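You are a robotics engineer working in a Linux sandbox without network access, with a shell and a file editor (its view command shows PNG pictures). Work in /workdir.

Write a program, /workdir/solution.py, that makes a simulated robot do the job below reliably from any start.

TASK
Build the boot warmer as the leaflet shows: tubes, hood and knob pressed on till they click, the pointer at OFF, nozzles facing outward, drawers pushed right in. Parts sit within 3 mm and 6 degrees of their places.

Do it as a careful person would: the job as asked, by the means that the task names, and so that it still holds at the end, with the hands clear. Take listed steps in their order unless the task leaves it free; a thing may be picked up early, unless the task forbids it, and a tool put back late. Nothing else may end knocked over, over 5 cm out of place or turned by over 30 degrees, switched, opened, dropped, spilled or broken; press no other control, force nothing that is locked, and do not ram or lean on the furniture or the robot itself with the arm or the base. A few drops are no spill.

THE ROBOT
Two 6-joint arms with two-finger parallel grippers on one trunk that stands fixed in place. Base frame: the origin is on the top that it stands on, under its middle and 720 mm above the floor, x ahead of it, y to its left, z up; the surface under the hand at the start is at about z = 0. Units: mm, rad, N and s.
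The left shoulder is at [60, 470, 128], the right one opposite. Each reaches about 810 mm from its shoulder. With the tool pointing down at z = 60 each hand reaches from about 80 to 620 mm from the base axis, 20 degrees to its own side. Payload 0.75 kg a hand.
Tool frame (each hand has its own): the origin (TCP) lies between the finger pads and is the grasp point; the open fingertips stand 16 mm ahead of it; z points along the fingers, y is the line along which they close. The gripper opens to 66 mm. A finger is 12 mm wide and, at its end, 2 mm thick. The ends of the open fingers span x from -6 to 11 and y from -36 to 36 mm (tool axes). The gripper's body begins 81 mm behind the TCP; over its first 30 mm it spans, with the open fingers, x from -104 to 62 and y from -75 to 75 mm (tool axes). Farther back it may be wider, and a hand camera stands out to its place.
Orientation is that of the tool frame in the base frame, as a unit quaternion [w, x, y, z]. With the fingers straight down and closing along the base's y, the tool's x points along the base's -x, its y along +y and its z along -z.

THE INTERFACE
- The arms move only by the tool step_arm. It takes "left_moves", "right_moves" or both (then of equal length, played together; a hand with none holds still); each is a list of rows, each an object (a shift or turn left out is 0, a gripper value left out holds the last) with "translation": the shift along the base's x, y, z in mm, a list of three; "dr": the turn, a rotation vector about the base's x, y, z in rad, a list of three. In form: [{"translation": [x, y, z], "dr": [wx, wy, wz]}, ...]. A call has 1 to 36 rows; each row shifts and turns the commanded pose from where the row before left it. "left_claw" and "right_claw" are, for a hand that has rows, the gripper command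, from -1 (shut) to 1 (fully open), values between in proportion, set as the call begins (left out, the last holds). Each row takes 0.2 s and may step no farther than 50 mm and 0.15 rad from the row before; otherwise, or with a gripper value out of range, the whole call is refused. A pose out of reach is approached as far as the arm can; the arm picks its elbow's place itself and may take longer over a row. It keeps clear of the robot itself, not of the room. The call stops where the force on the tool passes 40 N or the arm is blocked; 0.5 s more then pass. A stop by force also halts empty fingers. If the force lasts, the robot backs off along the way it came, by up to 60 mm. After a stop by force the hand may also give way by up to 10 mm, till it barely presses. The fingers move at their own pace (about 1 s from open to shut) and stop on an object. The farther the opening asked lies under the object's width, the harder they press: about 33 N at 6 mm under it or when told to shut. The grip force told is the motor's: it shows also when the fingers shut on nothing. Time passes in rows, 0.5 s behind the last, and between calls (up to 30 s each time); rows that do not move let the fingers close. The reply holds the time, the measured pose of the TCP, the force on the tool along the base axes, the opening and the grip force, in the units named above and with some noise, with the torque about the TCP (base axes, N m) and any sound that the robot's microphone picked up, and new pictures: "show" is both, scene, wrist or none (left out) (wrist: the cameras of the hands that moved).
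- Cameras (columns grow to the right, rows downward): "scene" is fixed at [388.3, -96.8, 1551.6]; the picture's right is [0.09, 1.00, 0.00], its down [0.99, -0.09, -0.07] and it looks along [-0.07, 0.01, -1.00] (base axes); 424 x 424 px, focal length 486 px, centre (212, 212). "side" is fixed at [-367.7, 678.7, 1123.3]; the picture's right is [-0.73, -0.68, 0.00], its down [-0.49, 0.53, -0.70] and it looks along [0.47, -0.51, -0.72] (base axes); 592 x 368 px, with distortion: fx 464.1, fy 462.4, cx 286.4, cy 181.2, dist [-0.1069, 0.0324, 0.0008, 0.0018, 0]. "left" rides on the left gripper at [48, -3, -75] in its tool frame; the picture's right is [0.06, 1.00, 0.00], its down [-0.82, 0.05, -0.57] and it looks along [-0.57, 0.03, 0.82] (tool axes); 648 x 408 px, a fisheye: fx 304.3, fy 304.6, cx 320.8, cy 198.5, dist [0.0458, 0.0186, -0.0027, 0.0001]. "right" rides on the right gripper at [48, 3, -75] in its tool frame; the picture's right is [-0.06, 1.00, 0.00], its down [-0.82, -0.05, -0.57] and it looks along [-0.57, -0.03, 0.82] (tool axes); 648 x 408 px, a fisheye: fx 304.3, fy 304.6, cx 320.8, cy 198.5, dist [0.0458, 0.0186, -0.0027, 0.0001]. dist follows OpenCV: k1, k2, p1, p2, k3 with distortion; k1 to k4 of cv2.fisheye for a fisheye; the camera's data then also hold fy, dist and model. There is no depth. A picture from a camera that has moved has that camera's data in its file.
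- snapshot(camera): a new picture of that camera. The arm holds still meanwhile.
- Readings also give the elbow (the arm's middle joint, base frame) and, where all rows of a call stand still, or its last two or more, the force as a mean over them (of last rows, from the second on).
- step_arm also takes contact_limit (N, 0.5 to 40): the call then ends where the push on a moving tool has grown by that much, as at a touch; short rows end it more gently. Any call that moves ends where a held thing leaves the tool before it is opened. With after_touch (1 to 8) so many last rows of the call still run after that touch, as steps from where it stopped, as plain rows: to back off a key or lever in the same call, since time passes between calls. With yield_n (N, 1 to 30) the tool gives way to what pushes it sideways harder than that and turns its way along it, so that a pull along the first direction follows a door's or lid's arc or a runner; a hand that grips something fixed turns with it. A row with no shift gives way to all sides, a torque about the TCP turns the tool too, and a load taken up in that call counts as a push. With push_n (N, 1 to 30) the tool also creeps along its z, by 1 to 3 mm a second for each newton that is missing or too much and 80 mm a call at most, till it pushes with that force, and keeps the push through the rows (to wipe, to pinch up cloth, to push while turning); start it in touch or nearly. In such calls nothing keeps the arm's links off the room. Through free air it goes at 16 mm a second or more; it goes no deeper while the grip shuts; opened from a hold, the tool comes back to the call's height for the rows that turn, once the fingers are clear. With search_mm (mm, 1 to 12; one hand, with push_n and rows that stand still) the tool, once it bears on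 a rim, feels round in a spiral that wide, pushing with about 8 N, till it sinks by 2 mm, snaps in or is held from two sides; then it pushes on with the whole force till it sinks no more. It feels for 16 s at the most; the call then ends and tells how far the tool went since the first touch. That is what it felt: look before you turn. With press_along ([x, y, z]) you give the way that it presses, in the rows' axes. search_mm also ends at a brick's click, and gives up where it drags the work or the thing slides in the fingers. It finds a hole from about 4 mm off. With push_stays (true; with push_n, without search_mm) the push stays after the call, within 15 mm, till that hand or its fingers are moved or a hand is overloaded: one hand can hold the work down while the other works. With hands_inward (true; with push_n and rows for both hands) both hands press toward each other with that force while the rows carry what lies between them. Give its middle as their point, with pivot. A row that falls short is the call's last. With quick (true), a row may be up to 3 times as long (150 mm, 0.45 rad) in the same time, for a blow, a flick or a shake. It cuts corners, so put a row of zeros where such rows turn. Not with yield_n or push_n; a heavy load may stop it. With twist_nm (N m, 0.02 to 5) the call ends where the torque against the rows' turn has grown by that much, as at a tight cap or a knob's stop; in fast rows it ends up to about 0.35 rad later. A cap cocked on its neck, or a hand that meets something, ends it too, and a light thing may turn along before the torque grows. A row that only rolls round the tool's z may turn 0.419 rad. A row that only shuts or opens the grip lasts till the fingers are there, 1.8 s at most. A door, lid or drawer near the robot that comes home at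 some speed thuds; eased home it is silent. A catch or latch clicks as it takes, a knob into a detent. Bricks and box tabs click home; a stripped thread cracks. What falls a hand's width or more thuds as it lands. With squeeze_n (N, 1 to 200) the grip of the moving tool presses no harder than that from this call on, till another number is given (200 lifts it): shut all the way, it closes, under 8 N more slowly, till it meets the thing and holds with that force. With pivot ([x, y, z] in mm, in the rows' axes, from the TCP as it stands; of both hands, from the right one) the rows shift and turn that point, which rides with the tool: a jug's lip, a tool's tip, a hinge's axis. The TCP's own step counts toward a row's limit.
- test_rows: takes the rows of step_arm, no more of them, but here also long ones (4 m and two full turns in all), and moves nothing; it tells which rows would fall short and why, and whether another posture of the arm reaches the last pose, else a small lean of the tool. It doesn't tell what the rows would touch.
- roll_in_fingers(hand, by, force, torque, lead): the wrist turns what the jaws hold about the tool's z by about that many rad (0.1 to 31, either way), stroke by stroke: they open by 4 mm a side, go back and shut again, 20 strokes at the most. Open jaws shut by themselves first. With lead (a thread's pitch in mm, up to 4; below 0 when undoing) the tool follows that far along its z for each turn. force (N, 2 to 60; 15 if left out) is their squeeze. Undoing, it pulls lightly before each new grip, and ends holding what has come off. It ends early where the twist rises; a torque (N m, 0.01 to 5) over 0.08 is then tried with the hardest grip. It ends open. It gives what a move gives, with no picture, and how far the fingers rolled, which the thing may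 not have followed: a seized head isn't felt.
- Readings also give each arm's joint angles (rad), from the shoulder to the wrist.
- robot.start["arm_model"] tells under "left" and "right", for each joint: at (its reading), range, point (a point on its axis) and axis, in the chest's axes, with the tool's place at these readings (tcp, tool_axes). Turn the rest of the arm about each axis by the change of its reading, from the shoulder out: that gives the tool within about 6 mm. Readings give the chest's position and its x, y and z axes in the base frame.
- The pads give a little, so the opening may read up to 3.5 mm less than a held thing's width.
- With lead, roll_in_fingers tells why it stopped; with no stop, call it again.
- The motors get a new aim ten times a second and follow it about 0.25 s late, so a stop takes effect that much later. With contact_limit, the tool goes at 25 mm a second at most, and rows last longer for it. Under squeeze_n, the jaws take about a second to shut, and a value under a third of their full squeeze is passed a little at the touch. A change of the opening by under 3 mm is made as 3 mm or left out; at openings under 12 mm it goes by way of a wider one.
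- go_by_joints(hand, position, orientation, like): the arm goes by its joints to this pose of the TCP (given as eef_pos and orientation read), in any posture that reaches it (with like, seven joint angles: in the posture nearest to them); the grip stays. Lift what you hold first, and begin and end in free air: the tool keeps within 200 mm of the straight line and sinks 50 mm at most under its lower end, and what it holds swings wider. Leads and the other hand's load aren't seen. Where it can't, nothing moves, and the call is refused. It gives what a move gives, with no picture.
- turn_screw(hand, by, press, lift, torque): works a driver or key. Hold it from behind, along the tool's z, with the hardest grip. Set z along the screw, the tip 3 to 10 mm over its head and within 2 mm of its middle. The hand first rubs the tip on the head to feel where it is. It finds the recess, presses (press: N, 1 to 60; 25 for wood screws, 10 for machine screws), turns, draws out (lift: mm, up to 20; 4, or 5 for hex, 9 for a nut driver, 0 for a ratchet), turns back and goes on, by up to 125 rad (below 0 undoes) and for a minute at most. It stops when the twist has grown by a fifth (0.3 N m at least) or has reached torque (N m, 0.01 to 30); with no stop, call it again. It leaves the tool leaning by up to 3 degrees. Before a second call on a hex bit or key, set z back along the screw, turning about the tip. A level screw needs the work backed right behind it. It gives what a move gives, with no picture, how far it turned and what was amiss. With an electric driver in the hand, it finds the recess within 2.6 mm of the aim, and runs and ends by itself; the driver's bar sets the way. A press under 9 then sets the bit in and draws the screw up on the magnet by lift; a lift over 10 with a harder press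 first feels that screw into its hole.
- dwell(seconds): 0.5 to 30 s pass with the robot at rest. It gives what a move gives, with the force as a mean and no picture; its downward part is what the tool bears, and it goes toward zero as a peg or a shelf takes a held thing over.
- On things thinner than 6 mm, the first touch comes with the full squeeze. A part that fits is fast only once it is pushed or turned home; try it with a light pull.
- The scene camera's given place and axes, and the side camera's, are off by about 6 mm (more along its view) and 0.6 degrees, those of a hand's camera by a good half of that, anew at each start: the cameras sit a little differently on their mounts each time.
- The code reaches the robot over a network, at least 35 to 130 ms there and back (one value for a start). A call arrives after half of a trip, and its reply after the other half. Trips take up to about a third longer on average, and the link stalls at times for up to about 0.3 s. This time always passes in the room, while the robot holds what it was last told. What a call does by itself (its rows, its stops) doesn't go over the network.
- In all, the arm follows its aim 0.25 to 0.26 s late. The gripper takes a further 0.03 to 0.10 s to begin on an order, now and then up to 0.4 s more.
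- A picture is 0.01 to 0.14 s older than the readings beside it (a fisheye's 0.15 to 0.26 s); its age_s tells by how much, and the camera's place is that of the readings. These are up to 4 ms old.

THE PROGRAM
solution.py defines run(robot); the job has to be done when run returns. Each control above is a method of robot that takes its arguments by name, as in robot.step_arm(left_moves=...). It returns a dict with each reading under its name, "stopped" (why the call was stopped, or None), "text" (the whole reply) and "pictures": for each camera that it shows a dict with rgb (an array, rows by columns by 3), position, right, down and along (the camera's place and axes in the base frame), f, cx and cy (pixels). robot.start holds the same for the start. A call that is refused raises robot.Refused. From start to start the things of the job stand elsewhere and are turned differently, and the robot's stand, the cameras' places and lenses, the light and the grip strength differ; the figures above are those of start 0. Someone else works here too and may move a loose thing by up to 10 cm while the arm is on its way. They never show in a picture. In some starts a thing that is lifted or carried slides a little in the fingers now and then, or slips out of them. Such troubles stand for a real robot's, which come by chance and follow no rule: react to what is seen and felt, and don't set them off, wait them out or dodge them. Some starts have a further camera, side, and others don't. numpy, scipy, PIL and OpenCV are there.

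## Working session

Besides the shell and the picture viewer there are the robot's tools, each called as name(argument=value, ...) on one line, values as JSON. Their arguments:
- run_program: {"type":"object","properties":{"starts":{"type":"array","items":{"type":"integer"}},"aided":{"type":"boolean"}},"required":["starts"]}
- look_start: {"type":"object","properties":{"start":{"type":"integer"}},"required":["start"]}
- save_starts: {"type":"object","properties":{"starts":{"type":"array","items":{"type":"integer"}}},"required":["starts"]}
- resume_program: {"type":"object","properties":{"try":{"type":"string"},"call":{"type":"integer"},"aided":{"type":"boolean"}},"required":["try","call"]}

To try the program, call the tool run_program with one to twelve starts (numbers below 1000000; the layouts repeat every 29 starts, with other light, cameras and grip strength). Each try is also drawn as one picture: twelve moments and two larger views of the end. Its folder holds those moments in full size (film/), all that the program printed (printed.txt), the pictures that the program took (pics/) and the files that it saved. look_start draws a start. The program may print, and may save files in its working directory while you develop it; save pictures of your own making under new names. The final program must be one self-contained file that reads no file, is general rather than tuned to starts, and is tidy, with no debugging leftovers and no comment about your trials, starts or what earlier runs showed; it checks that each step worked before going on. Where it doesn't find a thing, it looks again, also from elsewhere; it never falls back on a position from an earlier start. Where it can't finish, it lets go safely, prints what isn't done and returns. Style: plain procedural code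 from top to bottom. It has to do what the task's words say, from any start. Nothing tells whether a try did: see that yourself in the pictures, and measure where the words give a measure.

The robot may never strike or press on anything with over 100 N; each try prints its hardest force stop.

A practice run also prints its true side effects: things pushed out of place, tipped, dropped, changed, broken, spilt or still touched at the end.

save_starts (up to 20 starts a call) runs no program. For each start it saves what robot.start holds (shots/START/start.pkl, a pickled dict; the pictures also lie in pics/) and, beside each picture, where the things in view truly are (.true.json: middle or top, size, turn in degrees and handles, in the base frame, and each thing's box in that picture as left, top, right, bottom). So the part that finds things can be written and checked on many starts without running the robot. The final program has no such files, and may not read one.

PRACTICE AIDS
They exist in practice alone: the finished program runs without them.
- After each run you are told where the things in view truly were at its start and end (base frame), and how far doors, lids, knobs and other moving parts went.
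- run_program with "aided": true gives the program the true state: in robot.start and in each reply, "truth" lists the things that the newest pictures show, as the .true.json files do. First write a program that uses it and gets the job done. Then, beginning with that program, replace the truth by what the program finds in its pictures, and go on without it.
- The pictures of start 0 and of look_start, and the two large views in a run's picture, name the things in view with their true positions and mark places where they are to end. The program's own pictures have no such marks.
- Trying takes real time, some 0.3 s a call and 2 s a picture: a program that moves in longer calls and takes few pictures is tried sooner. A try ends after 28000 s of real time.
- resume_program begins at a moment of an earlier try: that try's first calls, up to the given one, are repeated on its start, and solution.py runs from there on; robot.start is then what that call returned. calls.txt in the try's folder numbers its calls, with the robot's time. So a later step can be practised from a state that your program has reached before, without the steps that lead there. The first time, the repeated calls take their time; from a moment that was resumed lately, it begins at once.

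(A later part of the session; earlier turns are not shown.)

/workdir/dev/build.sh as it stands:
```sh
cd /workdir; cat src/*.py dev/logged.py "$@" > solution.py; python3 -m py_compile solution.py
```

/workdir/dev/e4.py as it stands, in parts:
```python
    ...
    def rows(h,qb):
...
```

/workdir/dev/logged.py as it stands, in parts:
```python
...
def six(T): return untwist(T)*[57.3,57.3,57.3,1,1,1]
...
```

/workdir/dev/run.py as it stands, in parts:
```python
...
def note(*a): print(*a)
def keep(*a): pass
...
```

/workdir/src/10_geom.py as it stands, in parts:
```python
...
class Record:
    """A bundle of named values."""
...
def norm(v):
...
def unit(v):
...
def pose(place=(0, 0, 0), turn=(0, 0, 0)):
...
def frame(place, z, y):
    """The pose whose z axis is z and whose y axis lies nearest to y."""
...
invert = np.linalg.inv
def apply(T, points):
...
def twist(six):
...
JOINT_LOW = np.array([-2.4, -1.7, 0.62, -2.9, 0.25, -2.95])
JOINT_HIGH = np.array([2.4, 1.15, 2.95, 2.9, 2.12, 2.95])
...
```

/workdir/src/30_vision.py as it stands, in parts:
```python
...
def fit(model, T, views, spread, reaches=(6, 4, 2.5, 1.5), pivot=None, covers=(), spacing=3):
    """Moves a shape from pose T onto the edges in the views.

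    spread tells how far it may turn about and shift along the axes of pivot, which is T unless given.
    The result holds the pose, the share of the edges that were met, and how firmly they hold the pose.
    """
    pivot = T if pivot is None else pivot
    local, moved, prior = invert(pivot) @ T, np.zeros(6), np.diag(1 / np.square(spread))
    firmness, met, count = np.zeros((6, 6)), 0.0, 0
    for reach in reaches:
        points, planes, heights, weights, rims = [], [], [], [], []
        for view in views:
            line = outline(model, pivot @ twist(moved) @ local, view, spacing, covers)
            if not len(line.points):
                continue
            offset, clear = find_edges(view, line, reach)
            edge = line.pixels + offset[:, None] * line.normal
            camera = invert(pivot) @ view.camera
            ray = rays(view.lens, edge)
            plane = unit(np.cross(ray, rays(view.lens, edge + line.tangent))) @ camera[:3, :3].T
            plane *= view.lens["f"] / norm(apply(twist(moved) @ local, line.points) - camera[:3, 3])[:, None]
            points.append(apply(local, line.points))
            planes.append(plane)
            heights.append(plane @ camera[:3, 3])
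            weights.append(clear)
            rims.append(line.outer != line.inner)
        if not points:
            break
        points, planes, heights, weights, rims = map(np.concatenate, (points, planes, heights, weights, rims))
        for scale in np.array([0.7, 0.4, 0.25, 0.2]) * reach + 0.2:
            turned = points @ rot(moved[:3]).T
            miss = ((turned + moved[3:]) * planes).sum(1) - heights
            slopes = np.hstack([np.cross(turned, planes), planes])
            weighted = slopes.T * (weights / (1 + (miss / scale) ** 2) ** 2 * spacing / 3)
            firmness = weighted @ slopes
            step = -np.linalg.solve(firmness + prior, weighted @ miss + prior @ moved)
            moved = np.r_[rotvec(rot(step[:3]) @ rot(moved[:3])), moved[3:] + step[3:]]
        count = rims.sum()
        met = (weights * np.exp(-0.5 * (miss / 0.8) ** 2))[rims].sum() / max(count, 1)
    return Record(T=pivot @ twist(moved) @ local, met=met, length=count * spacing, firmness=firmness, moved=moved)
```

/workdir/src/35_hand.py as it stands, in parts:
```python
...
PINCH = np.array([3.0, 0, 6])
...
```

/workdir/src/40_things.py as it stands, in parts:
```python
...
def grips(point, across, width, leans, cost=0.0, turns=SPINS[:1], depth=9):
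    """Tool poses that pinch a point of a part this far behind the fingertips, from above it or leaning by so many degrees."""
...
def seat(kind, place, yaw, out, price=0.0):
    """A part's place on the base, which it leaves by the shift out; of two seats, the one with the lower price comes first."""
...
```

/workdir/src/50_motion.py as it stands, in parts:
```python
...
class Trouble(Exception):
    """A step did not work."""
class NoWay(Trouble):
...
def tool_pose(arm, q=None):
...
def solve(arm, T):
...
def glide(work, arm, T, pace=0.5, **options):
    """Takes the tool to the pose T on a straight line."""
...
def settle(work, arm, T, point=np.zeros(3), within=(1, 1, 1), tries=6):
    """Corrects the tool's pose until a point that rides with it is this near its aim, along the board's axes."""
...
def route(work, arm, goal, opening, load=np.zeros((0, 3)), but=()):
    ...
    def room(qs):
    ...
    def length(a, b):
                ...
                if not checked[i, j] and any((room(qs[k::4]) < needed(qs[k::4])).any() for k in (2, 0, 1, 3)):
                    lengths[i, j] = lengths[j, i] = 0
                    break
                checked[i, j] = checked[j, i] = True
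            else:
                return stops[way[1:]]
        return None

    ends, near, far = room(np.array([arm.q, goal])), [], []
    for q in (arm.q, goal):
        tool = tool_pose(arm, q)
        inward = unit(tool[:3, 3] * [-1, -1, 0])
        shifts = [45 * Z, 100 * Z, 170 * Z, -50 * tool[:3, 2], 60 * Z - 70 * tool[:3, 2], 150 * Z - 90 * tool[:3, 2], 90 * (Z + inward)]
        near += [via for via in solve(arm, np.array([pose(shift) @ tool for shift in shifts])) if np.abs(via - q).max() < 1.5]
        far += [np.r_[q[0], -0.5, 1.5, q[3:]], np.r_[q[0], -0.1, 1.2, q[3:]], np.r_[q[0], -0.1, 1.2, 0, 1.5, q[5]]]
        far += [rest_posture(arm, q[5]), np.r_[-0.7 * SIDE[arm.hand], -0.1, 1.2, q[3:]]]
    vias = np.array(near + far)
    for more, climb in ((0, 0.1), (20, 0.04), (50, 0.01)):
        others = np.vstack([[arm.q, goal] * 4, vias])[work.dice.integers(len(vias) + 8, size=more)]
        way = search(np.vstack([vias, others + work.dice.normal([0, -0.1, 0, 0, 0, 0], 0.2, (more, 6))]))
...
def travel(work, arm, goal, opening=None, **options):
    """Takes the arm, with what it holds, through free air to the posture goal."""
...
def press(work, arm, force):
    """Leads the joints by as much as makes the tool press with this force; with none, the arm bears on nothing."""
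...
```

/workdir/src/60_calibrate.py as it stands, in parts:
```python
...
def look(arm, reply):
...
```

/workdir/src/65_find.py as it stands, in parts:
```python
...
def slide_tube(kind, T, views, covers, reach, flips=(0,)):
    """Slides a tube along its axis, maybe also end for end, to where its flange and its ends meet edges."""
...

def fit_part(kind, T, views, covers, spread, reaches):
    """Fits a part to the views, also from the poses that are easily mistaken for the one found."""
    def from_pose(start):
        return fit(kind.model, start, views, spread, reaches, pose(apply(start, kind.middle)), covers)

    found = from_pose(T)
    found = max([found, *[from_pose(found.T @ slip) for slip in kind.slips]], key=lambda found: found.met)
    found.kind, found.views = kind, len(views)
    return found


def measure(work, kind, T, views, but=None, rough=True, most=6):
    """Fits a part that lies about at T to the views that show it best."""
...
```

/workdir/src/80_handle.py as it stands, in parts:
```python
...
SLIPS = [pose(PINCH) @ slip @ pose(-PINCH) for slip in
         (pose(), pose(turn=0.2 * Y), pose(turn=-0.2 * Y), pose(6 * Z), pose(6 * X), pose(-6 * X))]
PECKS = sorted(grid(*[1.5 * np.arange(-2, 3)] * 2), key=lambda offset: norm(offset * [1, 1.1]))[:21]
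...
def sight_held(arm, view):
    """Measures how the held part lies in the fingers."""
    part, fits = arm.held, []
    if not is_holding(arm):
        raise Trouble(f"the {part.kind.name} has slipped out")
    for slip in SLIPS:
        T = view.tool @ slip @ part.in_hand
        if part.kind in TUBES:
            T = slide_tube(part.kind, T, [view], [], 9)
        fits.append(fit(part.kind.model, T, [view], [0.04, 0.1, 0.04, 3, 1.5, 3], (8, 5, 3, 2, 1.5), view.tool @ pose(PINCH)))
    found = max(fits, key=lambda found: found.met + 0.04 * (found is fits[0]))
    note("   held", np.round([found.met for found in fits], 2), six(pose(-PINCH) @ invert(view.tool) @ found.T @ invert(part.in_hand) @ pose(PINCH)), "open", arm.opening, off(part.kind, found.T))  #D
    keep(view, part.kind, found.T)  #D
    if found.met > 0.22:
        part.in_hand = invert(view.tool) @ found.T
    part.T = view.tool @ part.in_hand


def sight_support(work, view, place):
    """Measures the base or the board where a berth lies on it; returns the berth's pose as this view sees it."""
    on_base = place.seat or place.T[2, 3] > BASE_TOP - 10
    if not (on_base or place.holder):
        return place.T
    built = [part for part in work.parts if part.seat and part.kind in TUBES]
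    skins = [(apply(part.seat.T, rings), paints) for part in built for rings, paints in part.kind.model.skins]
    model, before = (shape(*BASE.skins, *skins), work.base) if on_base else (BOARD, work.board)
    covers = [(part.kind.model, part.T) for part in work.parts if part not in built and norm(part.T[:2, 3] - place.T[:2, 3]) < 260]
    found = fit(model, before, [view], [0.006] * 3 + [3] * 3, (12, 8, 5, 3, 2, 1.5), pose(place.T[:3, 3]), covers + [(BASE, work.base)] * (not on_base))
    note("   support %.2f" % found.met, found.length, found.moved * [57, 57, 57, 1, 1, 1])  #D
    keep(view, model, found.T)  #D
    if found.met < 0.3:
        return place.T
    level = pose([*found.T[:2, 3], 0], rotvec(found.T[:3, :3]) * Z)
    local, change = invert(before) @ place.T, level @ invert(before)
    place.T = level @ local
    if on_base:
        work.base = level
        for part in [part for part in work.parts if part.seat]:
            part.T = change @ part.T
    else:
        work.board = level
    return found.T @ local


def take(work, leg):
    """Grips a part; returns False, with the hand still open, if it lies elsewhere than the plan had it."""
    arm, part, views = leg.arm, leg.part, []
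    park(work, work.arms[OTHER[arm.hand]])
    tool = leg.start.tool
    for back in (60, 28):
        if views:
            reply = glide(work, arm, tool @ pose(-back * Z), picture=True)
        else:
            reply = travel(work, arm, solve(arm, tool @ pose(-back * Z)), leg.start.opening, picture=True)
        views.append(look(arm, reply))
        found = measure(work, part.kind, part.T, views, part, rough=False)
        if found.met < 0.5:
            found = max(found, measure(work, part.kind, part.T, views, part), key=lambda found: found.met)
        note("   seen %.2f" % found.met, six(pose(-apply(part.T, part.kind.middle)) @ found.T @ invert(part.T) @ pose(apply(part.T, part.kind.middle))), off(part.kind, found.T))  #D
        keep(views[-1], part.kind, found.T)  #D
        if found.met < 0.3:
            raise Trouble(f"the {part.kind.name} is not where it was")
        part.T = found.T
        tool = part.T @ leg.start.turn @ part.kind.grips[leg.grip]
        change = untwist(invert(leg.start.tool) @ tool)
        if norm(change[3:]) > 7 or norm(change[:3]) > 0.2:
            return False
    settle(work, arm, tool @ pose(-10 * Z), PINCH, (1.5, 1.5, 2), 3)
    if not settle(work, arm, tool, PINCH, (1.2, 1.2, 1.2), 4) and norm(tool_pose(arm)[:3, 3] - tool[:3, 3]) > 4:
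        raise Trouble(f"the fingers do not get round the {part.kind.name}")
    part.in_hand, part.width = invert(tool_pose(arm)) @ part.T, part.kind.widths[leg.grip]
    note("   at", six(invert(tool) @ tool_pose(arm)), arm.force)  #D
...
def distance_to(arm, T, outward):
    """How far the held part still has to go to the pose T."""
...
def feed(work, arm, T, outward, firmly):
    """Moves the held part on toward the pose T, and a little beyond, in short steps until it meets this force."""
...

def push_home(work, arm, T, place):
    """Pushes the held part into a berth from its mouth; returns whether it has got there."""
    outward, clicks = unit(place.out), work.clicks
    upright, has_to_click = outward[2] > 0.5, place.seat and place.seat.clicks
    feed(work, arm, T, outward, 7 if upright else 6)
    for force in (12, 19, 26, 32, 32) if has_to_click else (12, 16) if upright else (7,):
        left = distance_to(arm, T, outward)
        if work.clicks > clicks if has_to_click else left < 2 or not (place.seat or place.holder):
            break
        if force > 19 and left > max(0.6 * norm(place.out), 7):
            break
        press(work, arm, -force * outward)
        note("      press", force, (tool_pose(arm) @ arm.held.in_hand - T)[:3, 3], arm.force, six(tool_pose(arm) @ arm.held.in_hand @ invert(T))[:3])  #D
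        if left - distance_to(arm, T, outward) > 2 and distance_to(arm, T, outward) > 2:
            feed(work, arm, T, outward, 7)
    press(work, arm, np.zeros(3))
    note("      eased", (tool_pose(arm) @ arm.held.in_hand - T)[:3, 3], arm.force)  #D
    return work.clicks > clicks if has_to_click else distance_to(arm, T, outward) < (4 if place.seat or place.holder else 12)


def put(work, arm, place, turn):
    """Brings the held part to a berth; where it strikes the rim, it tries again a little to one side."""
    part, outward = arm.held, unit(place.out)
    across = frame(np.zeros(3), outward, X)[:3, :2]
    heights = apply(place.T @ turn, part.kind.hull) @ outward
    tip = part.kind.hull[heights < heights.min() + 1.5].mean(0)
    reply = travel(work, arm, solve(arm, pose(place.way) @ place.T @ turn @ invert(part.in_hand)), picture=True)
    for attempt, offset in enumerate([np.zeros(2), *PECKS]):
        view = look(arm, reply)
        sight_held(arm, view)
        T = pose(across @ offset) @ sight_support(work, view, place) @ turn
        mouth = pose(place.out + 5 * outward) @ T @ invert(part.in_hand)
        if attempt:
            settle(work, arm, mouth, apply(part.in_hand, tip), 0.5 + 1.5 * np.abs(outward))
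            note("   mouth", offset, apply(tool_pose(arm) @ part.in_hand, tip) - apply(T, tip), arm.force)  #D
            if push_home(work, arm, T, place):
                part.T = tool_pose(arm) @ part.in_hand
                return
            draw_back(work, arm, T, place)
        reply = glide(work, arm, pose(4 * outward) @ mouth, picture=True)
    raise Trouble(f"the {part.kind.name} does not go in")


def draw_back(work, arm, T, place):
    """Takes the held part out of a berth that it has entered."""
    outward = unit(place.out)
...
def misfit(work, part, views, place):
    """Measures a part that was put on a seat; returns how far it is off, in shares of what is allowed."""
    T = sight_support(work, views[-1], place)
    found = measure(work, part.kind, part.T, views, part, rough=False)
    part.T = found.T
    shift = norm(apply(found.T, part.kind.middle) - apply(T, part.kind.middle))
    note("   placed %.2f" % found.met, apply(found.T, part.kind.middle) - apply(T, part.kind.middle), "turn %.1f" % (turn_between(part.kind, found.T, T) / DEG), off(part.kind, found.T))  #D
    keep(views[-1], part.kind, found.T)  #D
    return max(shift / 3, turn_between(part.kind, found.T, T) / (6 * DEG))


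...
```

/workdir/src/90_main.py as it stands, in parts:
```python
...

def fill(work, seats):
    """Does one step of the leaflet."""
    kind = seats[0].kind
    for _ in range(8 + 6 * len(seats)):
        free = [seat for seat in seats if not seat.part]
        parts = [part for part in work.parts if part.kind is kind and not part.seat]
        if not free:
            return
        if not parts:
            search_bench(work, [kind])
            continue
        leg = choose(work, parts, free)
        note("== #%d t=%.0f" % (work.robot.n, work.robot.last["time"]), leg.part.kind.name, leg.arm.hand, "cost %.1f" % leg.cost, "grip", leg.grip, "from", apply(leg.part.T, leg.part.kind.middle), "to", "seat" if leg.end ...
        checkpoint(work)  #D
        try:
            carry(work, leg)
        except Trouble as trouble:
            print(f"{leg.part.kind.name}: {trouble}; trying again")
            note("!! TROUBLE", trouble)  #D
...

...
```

View /workdir/tmp/b.png

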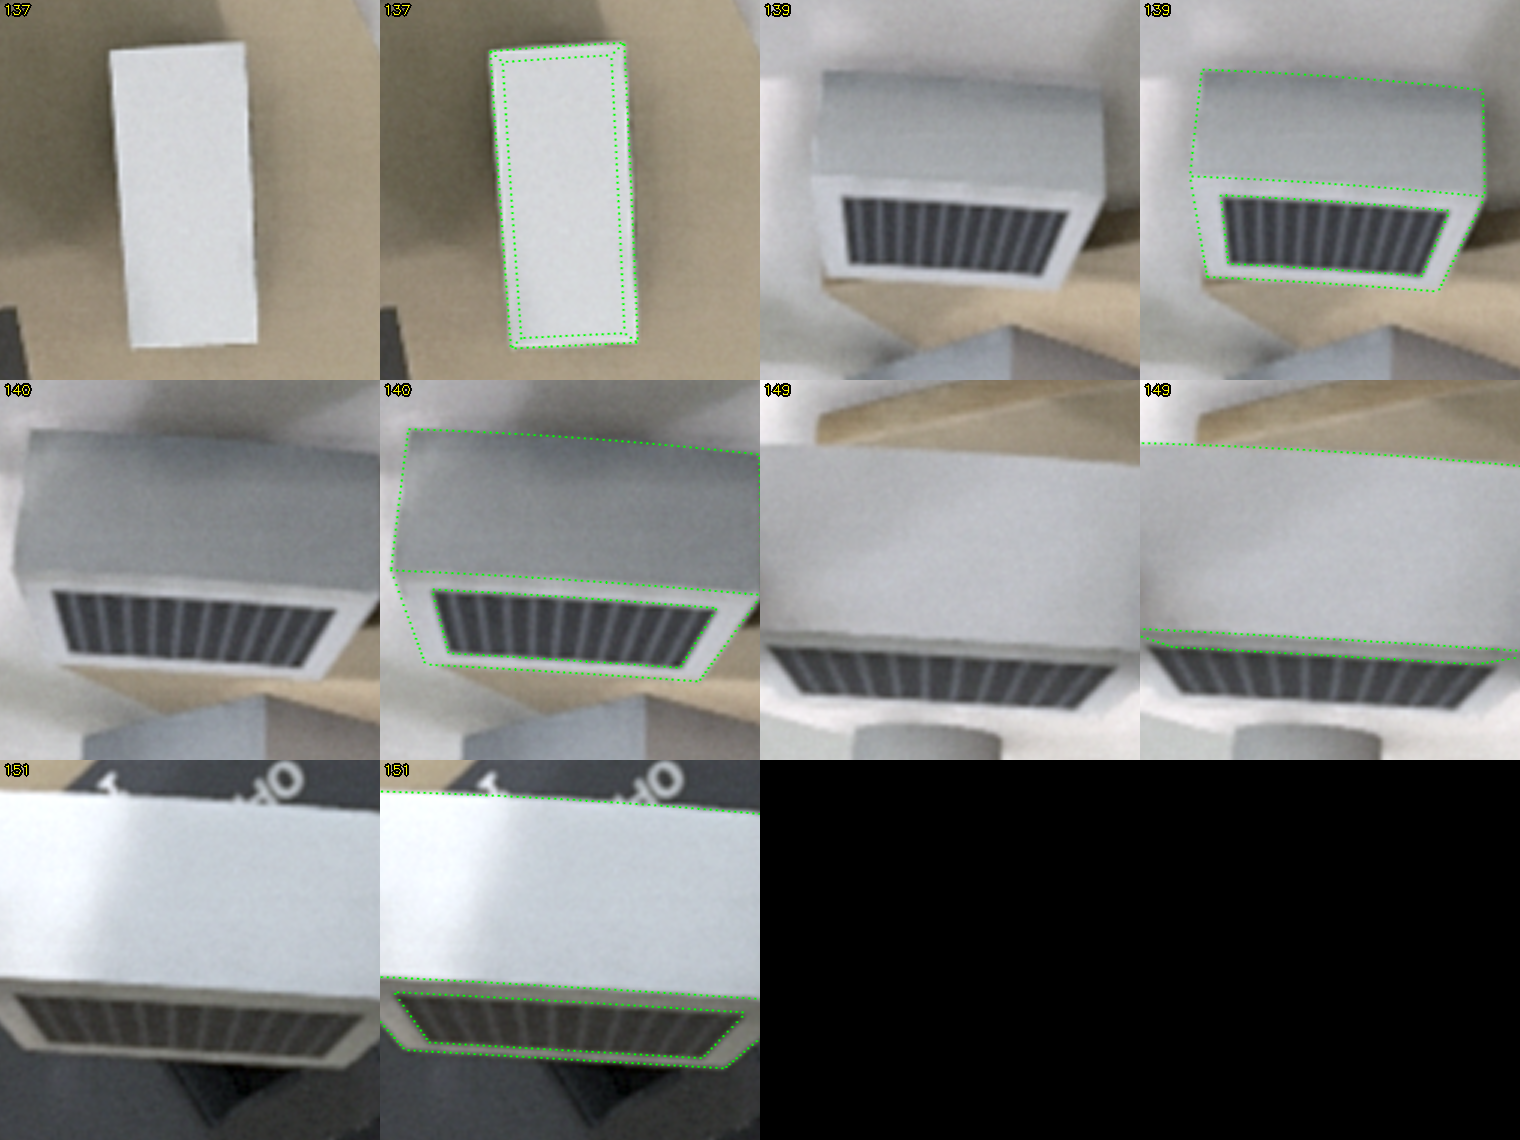

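View /workdir/tmp/a.png

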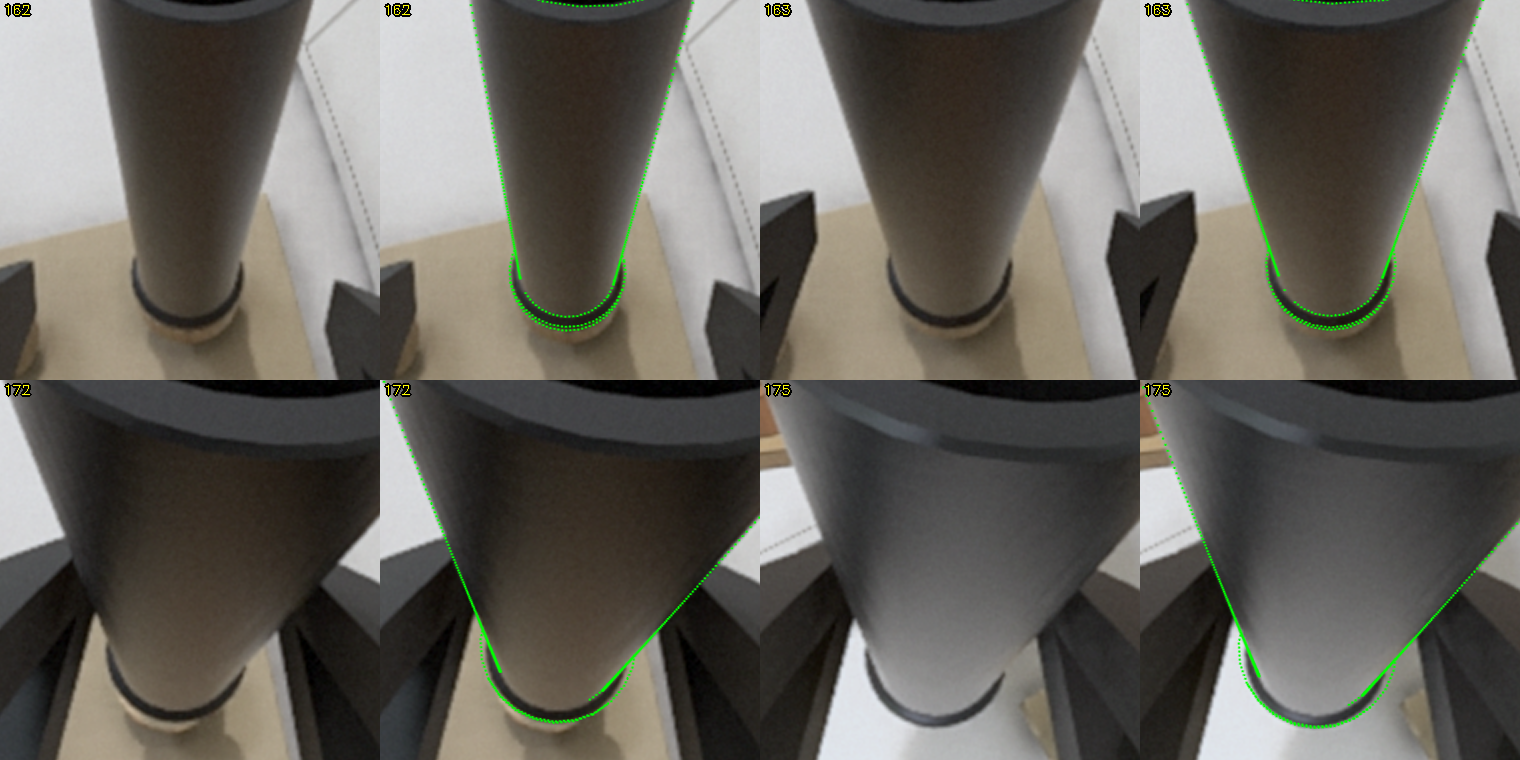

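```bash
cd /workdir && cat > dev/ed.py <<'E'
def sub(f,a,b,n=1):
    f='/workdir/src/'+[g for g in __import__('os').listdir('/workdir/src') if g.startswith(f)][0]
    s=open(f).read(); assert s.count(a)>=1,(f,a); assert n==0 or s.count(a)==1,('many',f,a); open(f,'w').write(s.replace(a,b))
def redo(f,name,new):
    f='/workdir/src/'+[g for g in __import__('os').listdir('/workdir/src') if g.startswith(f)][0]
    s=open(f).read(); i=s.index('\ndef '+name+'(')+1; j=s.find('\n\n\n',i); j=len(s)-1 if j<0 else j
    open(f,'w').write(s[:i]+new.strip('\n')+s[j:] if new.strip() else s[:i].rstrip('\n')+s[j:])
E
python3 - <<'E'
exec(open('/workdir/dev/ed.py').read())
sub('30','firmness, met, count = np.zeros((6, 6)), 0.0, 0','firmness, quality, rims = np.zeros((6, 6)), np.zeros(0), np.zeros(0, bool)')
sub('30','points, planes, heights, weights, rims = [], [], [], [], []','rows = []')
sub('30','''            points.append(apply(local, line.points))
            planes.append(plane)
            heights.append(plane @ camera[:3, 3])
            weights.append(clear)
            rims.append(line.outer != line.inner)
        if not points:
            break
        points, planes, heights, weights, rims = map(np.concatenate, (points, planes, heights, weights, rims))
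''','''            rows.append((apply(local, line.points), plane, plane @ camera[:3, 3], clear, line.outer != line.inner))
        if not rows:
            break
        points, planes, heights, weights, rims = map(np.concatenate, zip(*rows))
''')
sub('30','''        count = rims.sum()
        met = (weights * np.exp(-0.5 * (miss / 0.8) ** 2))[rims].sum() / max(count, 1)
    return Record(T=pivot @ twist(moved) @ local, met=met, length=count * spacing, firmness=firmness, moved=moved)''','''        quality = weights * np.exp(-0.5 * (miss / 0.8) ** 2)
    return Record(T=pivot @ twist(moved) @ local, met=quality[rims].sum() / max(rims.sum(), 1), length=rims.sum() * spacing,
                  gain=(quality - np.where(rims, 0.25, 0.12)).sum() * spacing, firmness=firmness, moved=moved)''')
sub('30','''    The result holds the pose, the share of the edges that were met, and how firmly they hold the pose.
''','''    The result holds the pose, the share of the edges that were met, how firmly they hold the pose, and the gain:
    the length of edges met beyond chance, by which poses can be compared.
''')
sub('65','''    found = max([found, *[from_pose(found.T @ slip) for slip in kind.slips]], key=lambda found: found.met)
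''','''    found = likeliest([found, *[from_pose(found.T @ slip) for slip in kind.slips]], 0.03)
''')
sub('65','''def fit_part(''','''def likeliest(fits, margin):
    """The first of the fits, unless another gains more by this share of its edges' length."""
    return max(fits, key=lambda found: found.gain + margin * (fits[0].length + 200) * (found is fits[0]))


def fit_part(''')
sub('50','''    ends, near, far = room(np.array([arm.q, goal])), [], []
''','''    ends, near, far = room(np.array([arm.q, goal])), [], []
    if ends[1] < -5 or (goal < JOINT_LOW - 0.09).any() or (goal > JOINT_HIGH + 0.09).any():
        return None
''')
sub('80','''[0.04, 0.1, 0.04, 3, 1.5, 3], (8, 5, 3, 2, 1.5), view.tool @ pose(PINCH)))
    found = max(fits, key=lambda found: found.met + 0.04 * (found is fits[0]))
''','''[0.02, 0.04, 0.02, 1, 0.6, 1], (8, 5, 3, 2, 1.5), view.tool @ pose(PINCH)))
    found = likeliest(fits, 0.06)
''')
sub('80','np.round([found.met for found in fits], 2)','"%.2f" % found.met, [int(found.gain) for found in fits]')
sub('80','''        if part.kind in TUBES:
            T = slide_tube(part.kind, T, [view], [], 9)
''','')
sub('80','pose(6 * Z), pose(6 * X), pose(-6 * X))]','pose(5 * Z), pose(-5 * Z), pose(5 * X), pose(-5 * X))]')
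sub('80','''    tool = leg.start.tool
    for back''','''    tool, part.T = leg.start.tool, part.T @ leg.start.turn
    for back''')
sub('80','tool = part.T @ leg.start.turn @ part.kind.grips[leg.grip]','tool = part.T @ part.kind.grips[leg.grip]')
sub('80','''            found = max(found, measure(work, part.kind, part.T, views, part), key=lambda found: found.met)''','''            found = likeliest([found, measure(work, part.kind, part.T, views, part)], 0.06)''')
sub('80','def sight_support(work, view, place):','def sight_support(work, views, place):')
sub('80','as this view sees it','as these views see it')
sub('80','fit(model, before, [view],','fit(model, before, views,')
sub('80','keep(view, model, found.T)','keep(views[-1], model, found.T)')
sub('80','sight_support(work, views[-1], place)','sight_support(work, views, place)')
redo('80','push_home','''
def push_home(work, arm, T, place):
    """Pushes the held part into a berth from its mouth; returns whether it has got there."""
    outward, clicks = unit(place.out), work.clicks
    upright, has_to_click, fitting = outward[2] > 0.5, place.seat and place.seat.clicks, place.seat or place.holder
    forces = (12, 19, 26, 32, 32) if has_to_click else (12, 14, 16) if upright else (7, 8, 8)
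    feed(work, arm, T, outward, 7 if upright else 6)
    for count, force in enumerate(forces if fitting else ()):
        left = distance_to(arm, T, outward)
        if (work.clicks > clicks if has_to_click else left < 2) or (count and left > norm(place.out) - 4):
            break
        press(work, arm, -force * outward)
        note("      press", force, (tool_pose(arm) @ arm.held.in_hand - T)[:3, 3], arm.force, six(tool_pose(arm) @ arm.held.in_hand @ invert(T))[:3])  #D
        if 2 < distance_to(arm, T, outward) < left - 1.5 and work.clicks == clicks:
            feed(work, arm, T, outward, 7)
    press(work, arm, np.zeros(3))
    note("      eased", (tool_pose(arm) @ arm.held.in_hand - T)[:3, 3], arm.force)  #D
    return work.clicks > clicks if has_to_click else distance_to(arm, T, outward) < (4.5 if fitting else np.inf)
''')
redo('80','put','''
def put(work, arm, place, turn):
    """Brings the held part to a berth; where it strikes the rim, it tries again a little to one side."""
    part, outward, views = arm.held, unit(place.out), []
    across = frame(np.zeros(3), outward, X)[:3, :2]
    heights = apply(place.T @ turn, part.kind.hull) @ outward
    tip = part.kind.hull[heights < heights.min() + 1.5].mean(0)
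    reply = travel(work, arm, solve(arm, pose(place.way + 55 * Z * (1 - outward[2])) @ place.T @ turn @ invert(part.in_hand)), picture=True)
    for attempt, offset in enumerate([np.zeros(2), *PECKS]):
        views.append(look(arm, reply))
        sight_held(arm, views[-1])
        T = pose(across @ offset) @ sight_support(work, views[:1] + views[1:][-1:], place) @ turn
        mouth = pose(place.out + 5 * outward) @ T @ invert(part.in_hand)
        if attempt:
            settle(work, arm, mouth, apply(part.in_hand, tip), 0.5 + 1.5 * np.abs(outward))
            note("   mouth", offset, apply(tool_pose(arm) @ part.in_hand, tip) - apply(T, tip), arm.force)  #D
            if push_home(work, arm, T, place):
                part.T = tool_pose(arm) @ part.in_hand
                return
            draw_back(work, arm, T, place)
        elif outward[2] < 0.5:
            glide(work, arm, pose(17 * outward) @ mouth)
        reply = glide(work, arm, pose(4 * outward) @ mouth, picture=True)
    raise Trouble(f"the {part.kind.name} does not go in")
''')
sub('90','''            fill(work, seats)
''','''            try:  #D
                fill(work, seats)
            except NoWay as trouble:  #D
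                note("!! SKIP", trouble)  #D
''')
sub('90','range(8 + 6 * len(seats))','range(4 + 3 * len(seats))')
E
sh dev/build.sh
```

```text
(no output)
```

run_program(starts=[8,9,11,24], aided=true)

```text
start 8: the program ran to its end; ended at 550 s after 267 calls; force stops 0; side effects: warmer hood is still touched; warmer hood does not stay where it was left; picture: runs/015_start8/film.png
truly, at the start (base frame, mm): orange nozzle middle [446.0, 127.0, 27.0], turned 125.0 degrees; orange nozzle middle [432.0, -274.0, 24.0], turned 117.0 degrees; orange nozzle middle [439.0, 270.0, 49.0], turned 0.0 degrees; orange nozzle middle [439.0, -320.0, 49.0], turned 0.0 degrees; white filter cartridge middle [254.0, 430.0, 10.0], turned -30.0 degrees; blue drip drawer middle [175.0, 152.0, 19.0], turned -160.0 degrees; white filter cartridge middle [244.0, -394.0, 31.0], turned 67.0 degrees; blue drip drawer middle [224.0, -228.0, 22.0], turned -155.0 degrees; long air tube middle [456.0, 501.0, 17.0], turned 2.0 degrees; long air tube middle [488.0, -441.0, 25.0], turned -29.0 degrees; short air tube middle [404.0, 385.0, 26.0], turned 154.0 degrees; short air tube middle [386.0, -500.0, 18.0], turned -98.0 degrees; grey filter hood middle [211.0, 317.0, 25.0], turned 114.0 degrees; red timer knob middle [308.0, -385.0, 18.0], turned -145.0 degrees; leaflet middle [619.0, 360.0, 133.0], turned -90.0 degrees; boot warmer base middle [345.0, -25.0, 49.0], turned -90.0 degrees
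truly, at the end (base frame, mm): orange nozzle middle [446.0, 127.0, 27.0], turned 125.0 degrees; orange nozzle middle [432.0, -274.0, 24.0], turned 117.0 degrees; orange nozzle middle [439.0, 270.0, 49.0], turned 0.0 degrees; orange nozzle middle [439.0, -320.0, 49.0], turned 0.0 degrees; white filter cartridge middle [347.0, -24.0, 82.0], turned -90.0 degrees; blue drip drawer middle [345.0, 85.0, 29.0], turned 90.0 degrees; white filter cartridge middle [386.0, -24.0, 82.0], turned -90.0 degrees; blue drip drawer middle [345.0, -134.0, 29.0], turned -90.0 degrees; long air tube middle [456.0, 501.0, 17.0], turned 2.0 degrees; long air tube middle [488.0, -441.0, 25.0], turned -29.0 degrees; short air tube middle [403.0, 385.0, 26.0], turned 155.0 degrees; short air tube middle [386.0, -500.0, 18.0], turned -98.0 degrees; grey filter hood middle [368.0, -20.0, 98.0], turned 90.0 degrees; red timer knob middle [308.0, -385.0, 18.0], turned -145.0 degrees; boot warmer base middle [345.0, -25.0, 49.0], turned -90.0 degrees; beige work board middle [345.0, -25.0, 14.0], turned -90.0 degrees

start 9: the program ran to its end; ended at 554 s after 333 calls; force stops 0; side effects: warmer hood is still touched; picture: runs/015_start9/film.png
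truly, at the start (base frame, mm): orange nozzle middle [500.0, 189.0, 20.0], turned -134.0 degrees; orange nozzle middle [463.0, -283.0, 24.0], turned 119.0 degrees; orange nozzle middle [439.0, 270.0, 49.0], turned 0.0 degrees; orange nozzle middle [439.0, -320.0, 49.0], turned 0.0 degrees; white filter cartridge middle [274.0, 279.0, 31.0], turned -55.0 degrees; blue drip drawer middle [185.0, 147.0, 20.0], turned -107.0 degrees; white filter cartridge middle [226.0, -489.0, 22.0], turned -69.0 degrees; blue drip drawer middle [213.0, -252.0, 22.0], turned 15.0 degrees; long air tube middle [450.0, 360.0, 89.0], turned -90.0 degrees; long air tube middle [475.0, -454.0, 24.0], turned 176.0 degrees; short air tube middle [312.0, 414.0, 24.0], turned 121.0 degrees; short air tube middle [392.0, -373.0, 28.0], turned -65.0 degrees; grey filter hood middle [191.0, 287.0, 23.0], turned -156.0 degrees; red timer knob middle [159.0, -359.0, 9.0], turned -56.0 degrees; leaflet middle [619.0, 360.0, 133.0], turned -90.0 degrees; leaflet middle [619.0, -410.0, 133.0], turned -90.0 degrees
truly, at the end (base frame, mm): orange nozzle middle [500.0, 189.0, 20.0], turned -134.0 degrees; orange nozzle middle [463.0, -283.0, 24.0], turned 119.0 degrees; orange nozzle middle [439.0, 270.0, 49.0], turned 0.0 degrees; orange nozzle middle [439.0, -320.0, 49.0], turned 0.0 degrees; white filter cartridge middle [386.0, -25.0, 81.0], turned 90.0 degrees; blue drip drawer middle [346.0, -134.0, 29.0], turned -90.0 degrees; white filter cartridge middle [349.0, -25.0, 81.0], turned -90.0 degrees; blue drip drawer middle [346.0, 84.0, 29.0], turned 90.0 degrees; long air tube middle [450.0, 360.0, 89.0], turned -90.0 degrees; long air tube middle [475.0, -454.0, 24.0], turned 176.0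 degrees; short air tube middle [312.0, 414.0, 24.0], turned 121.0 degrees; short air tube middle [393.0, -372.0, 27.0], turned -4.0 degrees; grey filter hood middle [365.0, -23.0, 98.0], turned 88.0 degrees; red timer knob middle [159.0, -359.0, 9.0], turned -56.0 degrees; boot warmer base middle [345.0, -25.0, 49.0], turned -90.0 degrees; beige work board middle [345.0, -25.0, 14.0], turned -90.0 degrees

start 11: the program ran to its end; ended at 1074 s after 633 calls; force stops 0; side effects: warmer nozzle0 is still touched; picture: runs/015_start11/film.png
truly, at the start (base frame, mm): orange nozzle middle [499.0, 179.0, 20.0], turned 142.0 degrees; orange nozzle middle [481.0, -247.0, 21.0], turned -44.0 degrees; orange nozzle middle [436.0, 259.0, 24.0], turned -140.0 degrees; orange nozzle middle [486.0, -338.0, 20.0], turned -85.0 degrees; white filter cartridge middle [213.0, 243.0, 31.0], turned 149.0 degrees; blue drip drawer middle [249.0, 136.0, 22.0], turned 176.0 degrees; white filter cartridge middle [254.0, -474.0, 31.0], turned -138.0 degrees; blue drip drawer middle [220.0, -305.0, 22.0], turned 127.0 degrees; long air tube middle [450.0, 310.0, 89.0], turned -90.0 degrees; long air tube middle [450.0, -460.0, 89.0], turned -90.0 degrees; short air tube middle [375.0, 310.0, 59.0], turned -90.0 degrees; short air tube middle [373.0, -570.0, 18.0], turned 83.0 degrees; grey filter hood middle [270.0, 355.0, 23.0], turned 95.0 degrees; red timer knob middle [127.0, -333.0, 9.0], turned -41.0 degrees; boot warmer base middle [345.0, -75.0, 49.0], turned -90.0 degrees; leaflet middle [619.0, 310.0, 133.0], turned -90.0 degrees
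truly, at the end (base frame, mm): orange nozzle middle [500.0, 175.0, 66.0], turned 144.0 degrees; orange nozzle middle [301.0, -187.0, 181.0], turned -91.0 degrees; orange nozzle middle [386.0, 35.0, 241.0], turned 91.0 degrees; orange nozzle middle [387.0, -187.0, 241.0], turned -90.0 degrees; white filter cartridge middle [385.0, -77.0, 81.0], turned 90.0 degrees; blue drip drawer middle [344.0, 33.0, 29.0], turned 90.0 degrees; white filter cartridge middle [347.0, -76.0, 81.0], turned -90.0 degrees; blue drip drawer middle [344.0, -186.0, 29.0], turned -90.0 degrees; long air tube middle [386.0, 18.0, 141.0], turned -116.0 degrees; long air tube middle [387.0, -172.0, 141.0], turned -85.0 degrees; short air tube middle [300.0, 18.0, 111.0], turned 75.0 degrees; short air tube middle [301.0, -172.0, 111.0], turned -59.0 degrees; grey filter hood middle [365.0, -77.0, 95.0], turned -90.0 degrees; red timer knob middle [297.0, -77.0, 88.0], turned -90.0 degrees; leaflet middle [619.0, 310.0, 133.0], turned -90.0 degrees; yellow football shirt middle [627.0, -65.0, 35.0], its own corners (two of the hem, then the upper outer ends) [[546.0, -61.0, 2.0], [622.0, -42.0, 1.0], [643.0, -163.0, 1.0], [566.0, 8.0, 3.0]], the middle of its top edge [719.0, -118.0, 2.0], 17% lying open

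start 24: the program ran to its end; ended at 523 s after 258 calls; force stops 0; side effects: warmer hood is still touched; picture: runs/015_start24/film.png
truly, at the start (base frame, mm): orange nozzle middle [442.0, 135.0, 27.0], turned -52.0 degrees; orange nozzle middle [445.0, -187.0, 24.0], turned -32.0 degrees; orange nozzle middle [439.0, 270.0, 49.0], turned 0.0 degrees; orange nozzle middle [484.0, -354.0, 21.0], turned 78.0 degrees; white filter cartridge middle [376.0, 281.0, 31.0], turned -74.0 degrees; blue drip drawer middle [187.0, 172.0, 20.0], turned 74.0 degrees; white filter cartridge middle [266.0, -336.0, 31.0], turned -22.0 degrees; blue drip drawer middle [245.0, -239.0, 22.0], turned -90.0 degrees; long air tube middle [338.0, 415.0, 23.0], turned 142.0 degrees; long air tube middle [417.0, -456.0, 23.0], turned -168.0 degrees; short air tube middle [296.0, 416.0, 22.0], turned 136.0 degrees; short air tube middle [291.0, -477.0, 23.0], turned -20.0 degrees; grey filter hood middle [189.0, 374.0, 21.0], turned 174.0 degrees; red timer knob middle [192.0, -393.0, 15.0], turned 31.0 degrees; boot warmer base middle [345.0, -25.0, 49.0], turned -90.0 degrees; beige work board middle [345.0, -25.0, 14.0], turned -90.0 degrees
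truly, at the end (base frame, mm): orange nozzle middle [442.0, 135.0, 27.0], turned -52.0 degrees; orange nozzle middle [445.0, -187.0, 24.0], turned -32.0 degrees; orange nozzle middle [439.0, 270.0, 49.0], turned 0.0 degrees; orange nozzle middle [484.0, -354.0, 21.0], turned 78.0 degrees; white filter cartridge middle [348.0, -25.0, 81.0], turned -90.0 degrees; blue drip drawer middle [346.0, 84.0, 29.0], turned 90.0 degrees; white filter cartridge middle [386.0, -25.0, 81.0], turned 90.0 degrees; blue drip drawer middle [346.0, -134.0, 29.0], turned -90.0 degrees; long air tube middle [338.0, 415.0, 23.0], turned 142.0 degrees; long air tube middle [440.0, -631.0, 18.0], turned 90.0 degrees; short air tube middle [296.0, 416.0, 22.0], turned 136.0 degrees; short air tube middle [291.0, -477.0, 23.0], turned -20.0 degrees; grey filter hood middle [367.0, -26.0, 98.0], turned 89.0 degrees; red timer knob middle [192.0, -393.0, 15.0], turned 31.0 degrees; boot warmer base middle [345.0, -25.0, 49.0], turned -90.0 degrees; beige work board middle [345.0, -25.0, 14.0], turned -90.0 degrees
```

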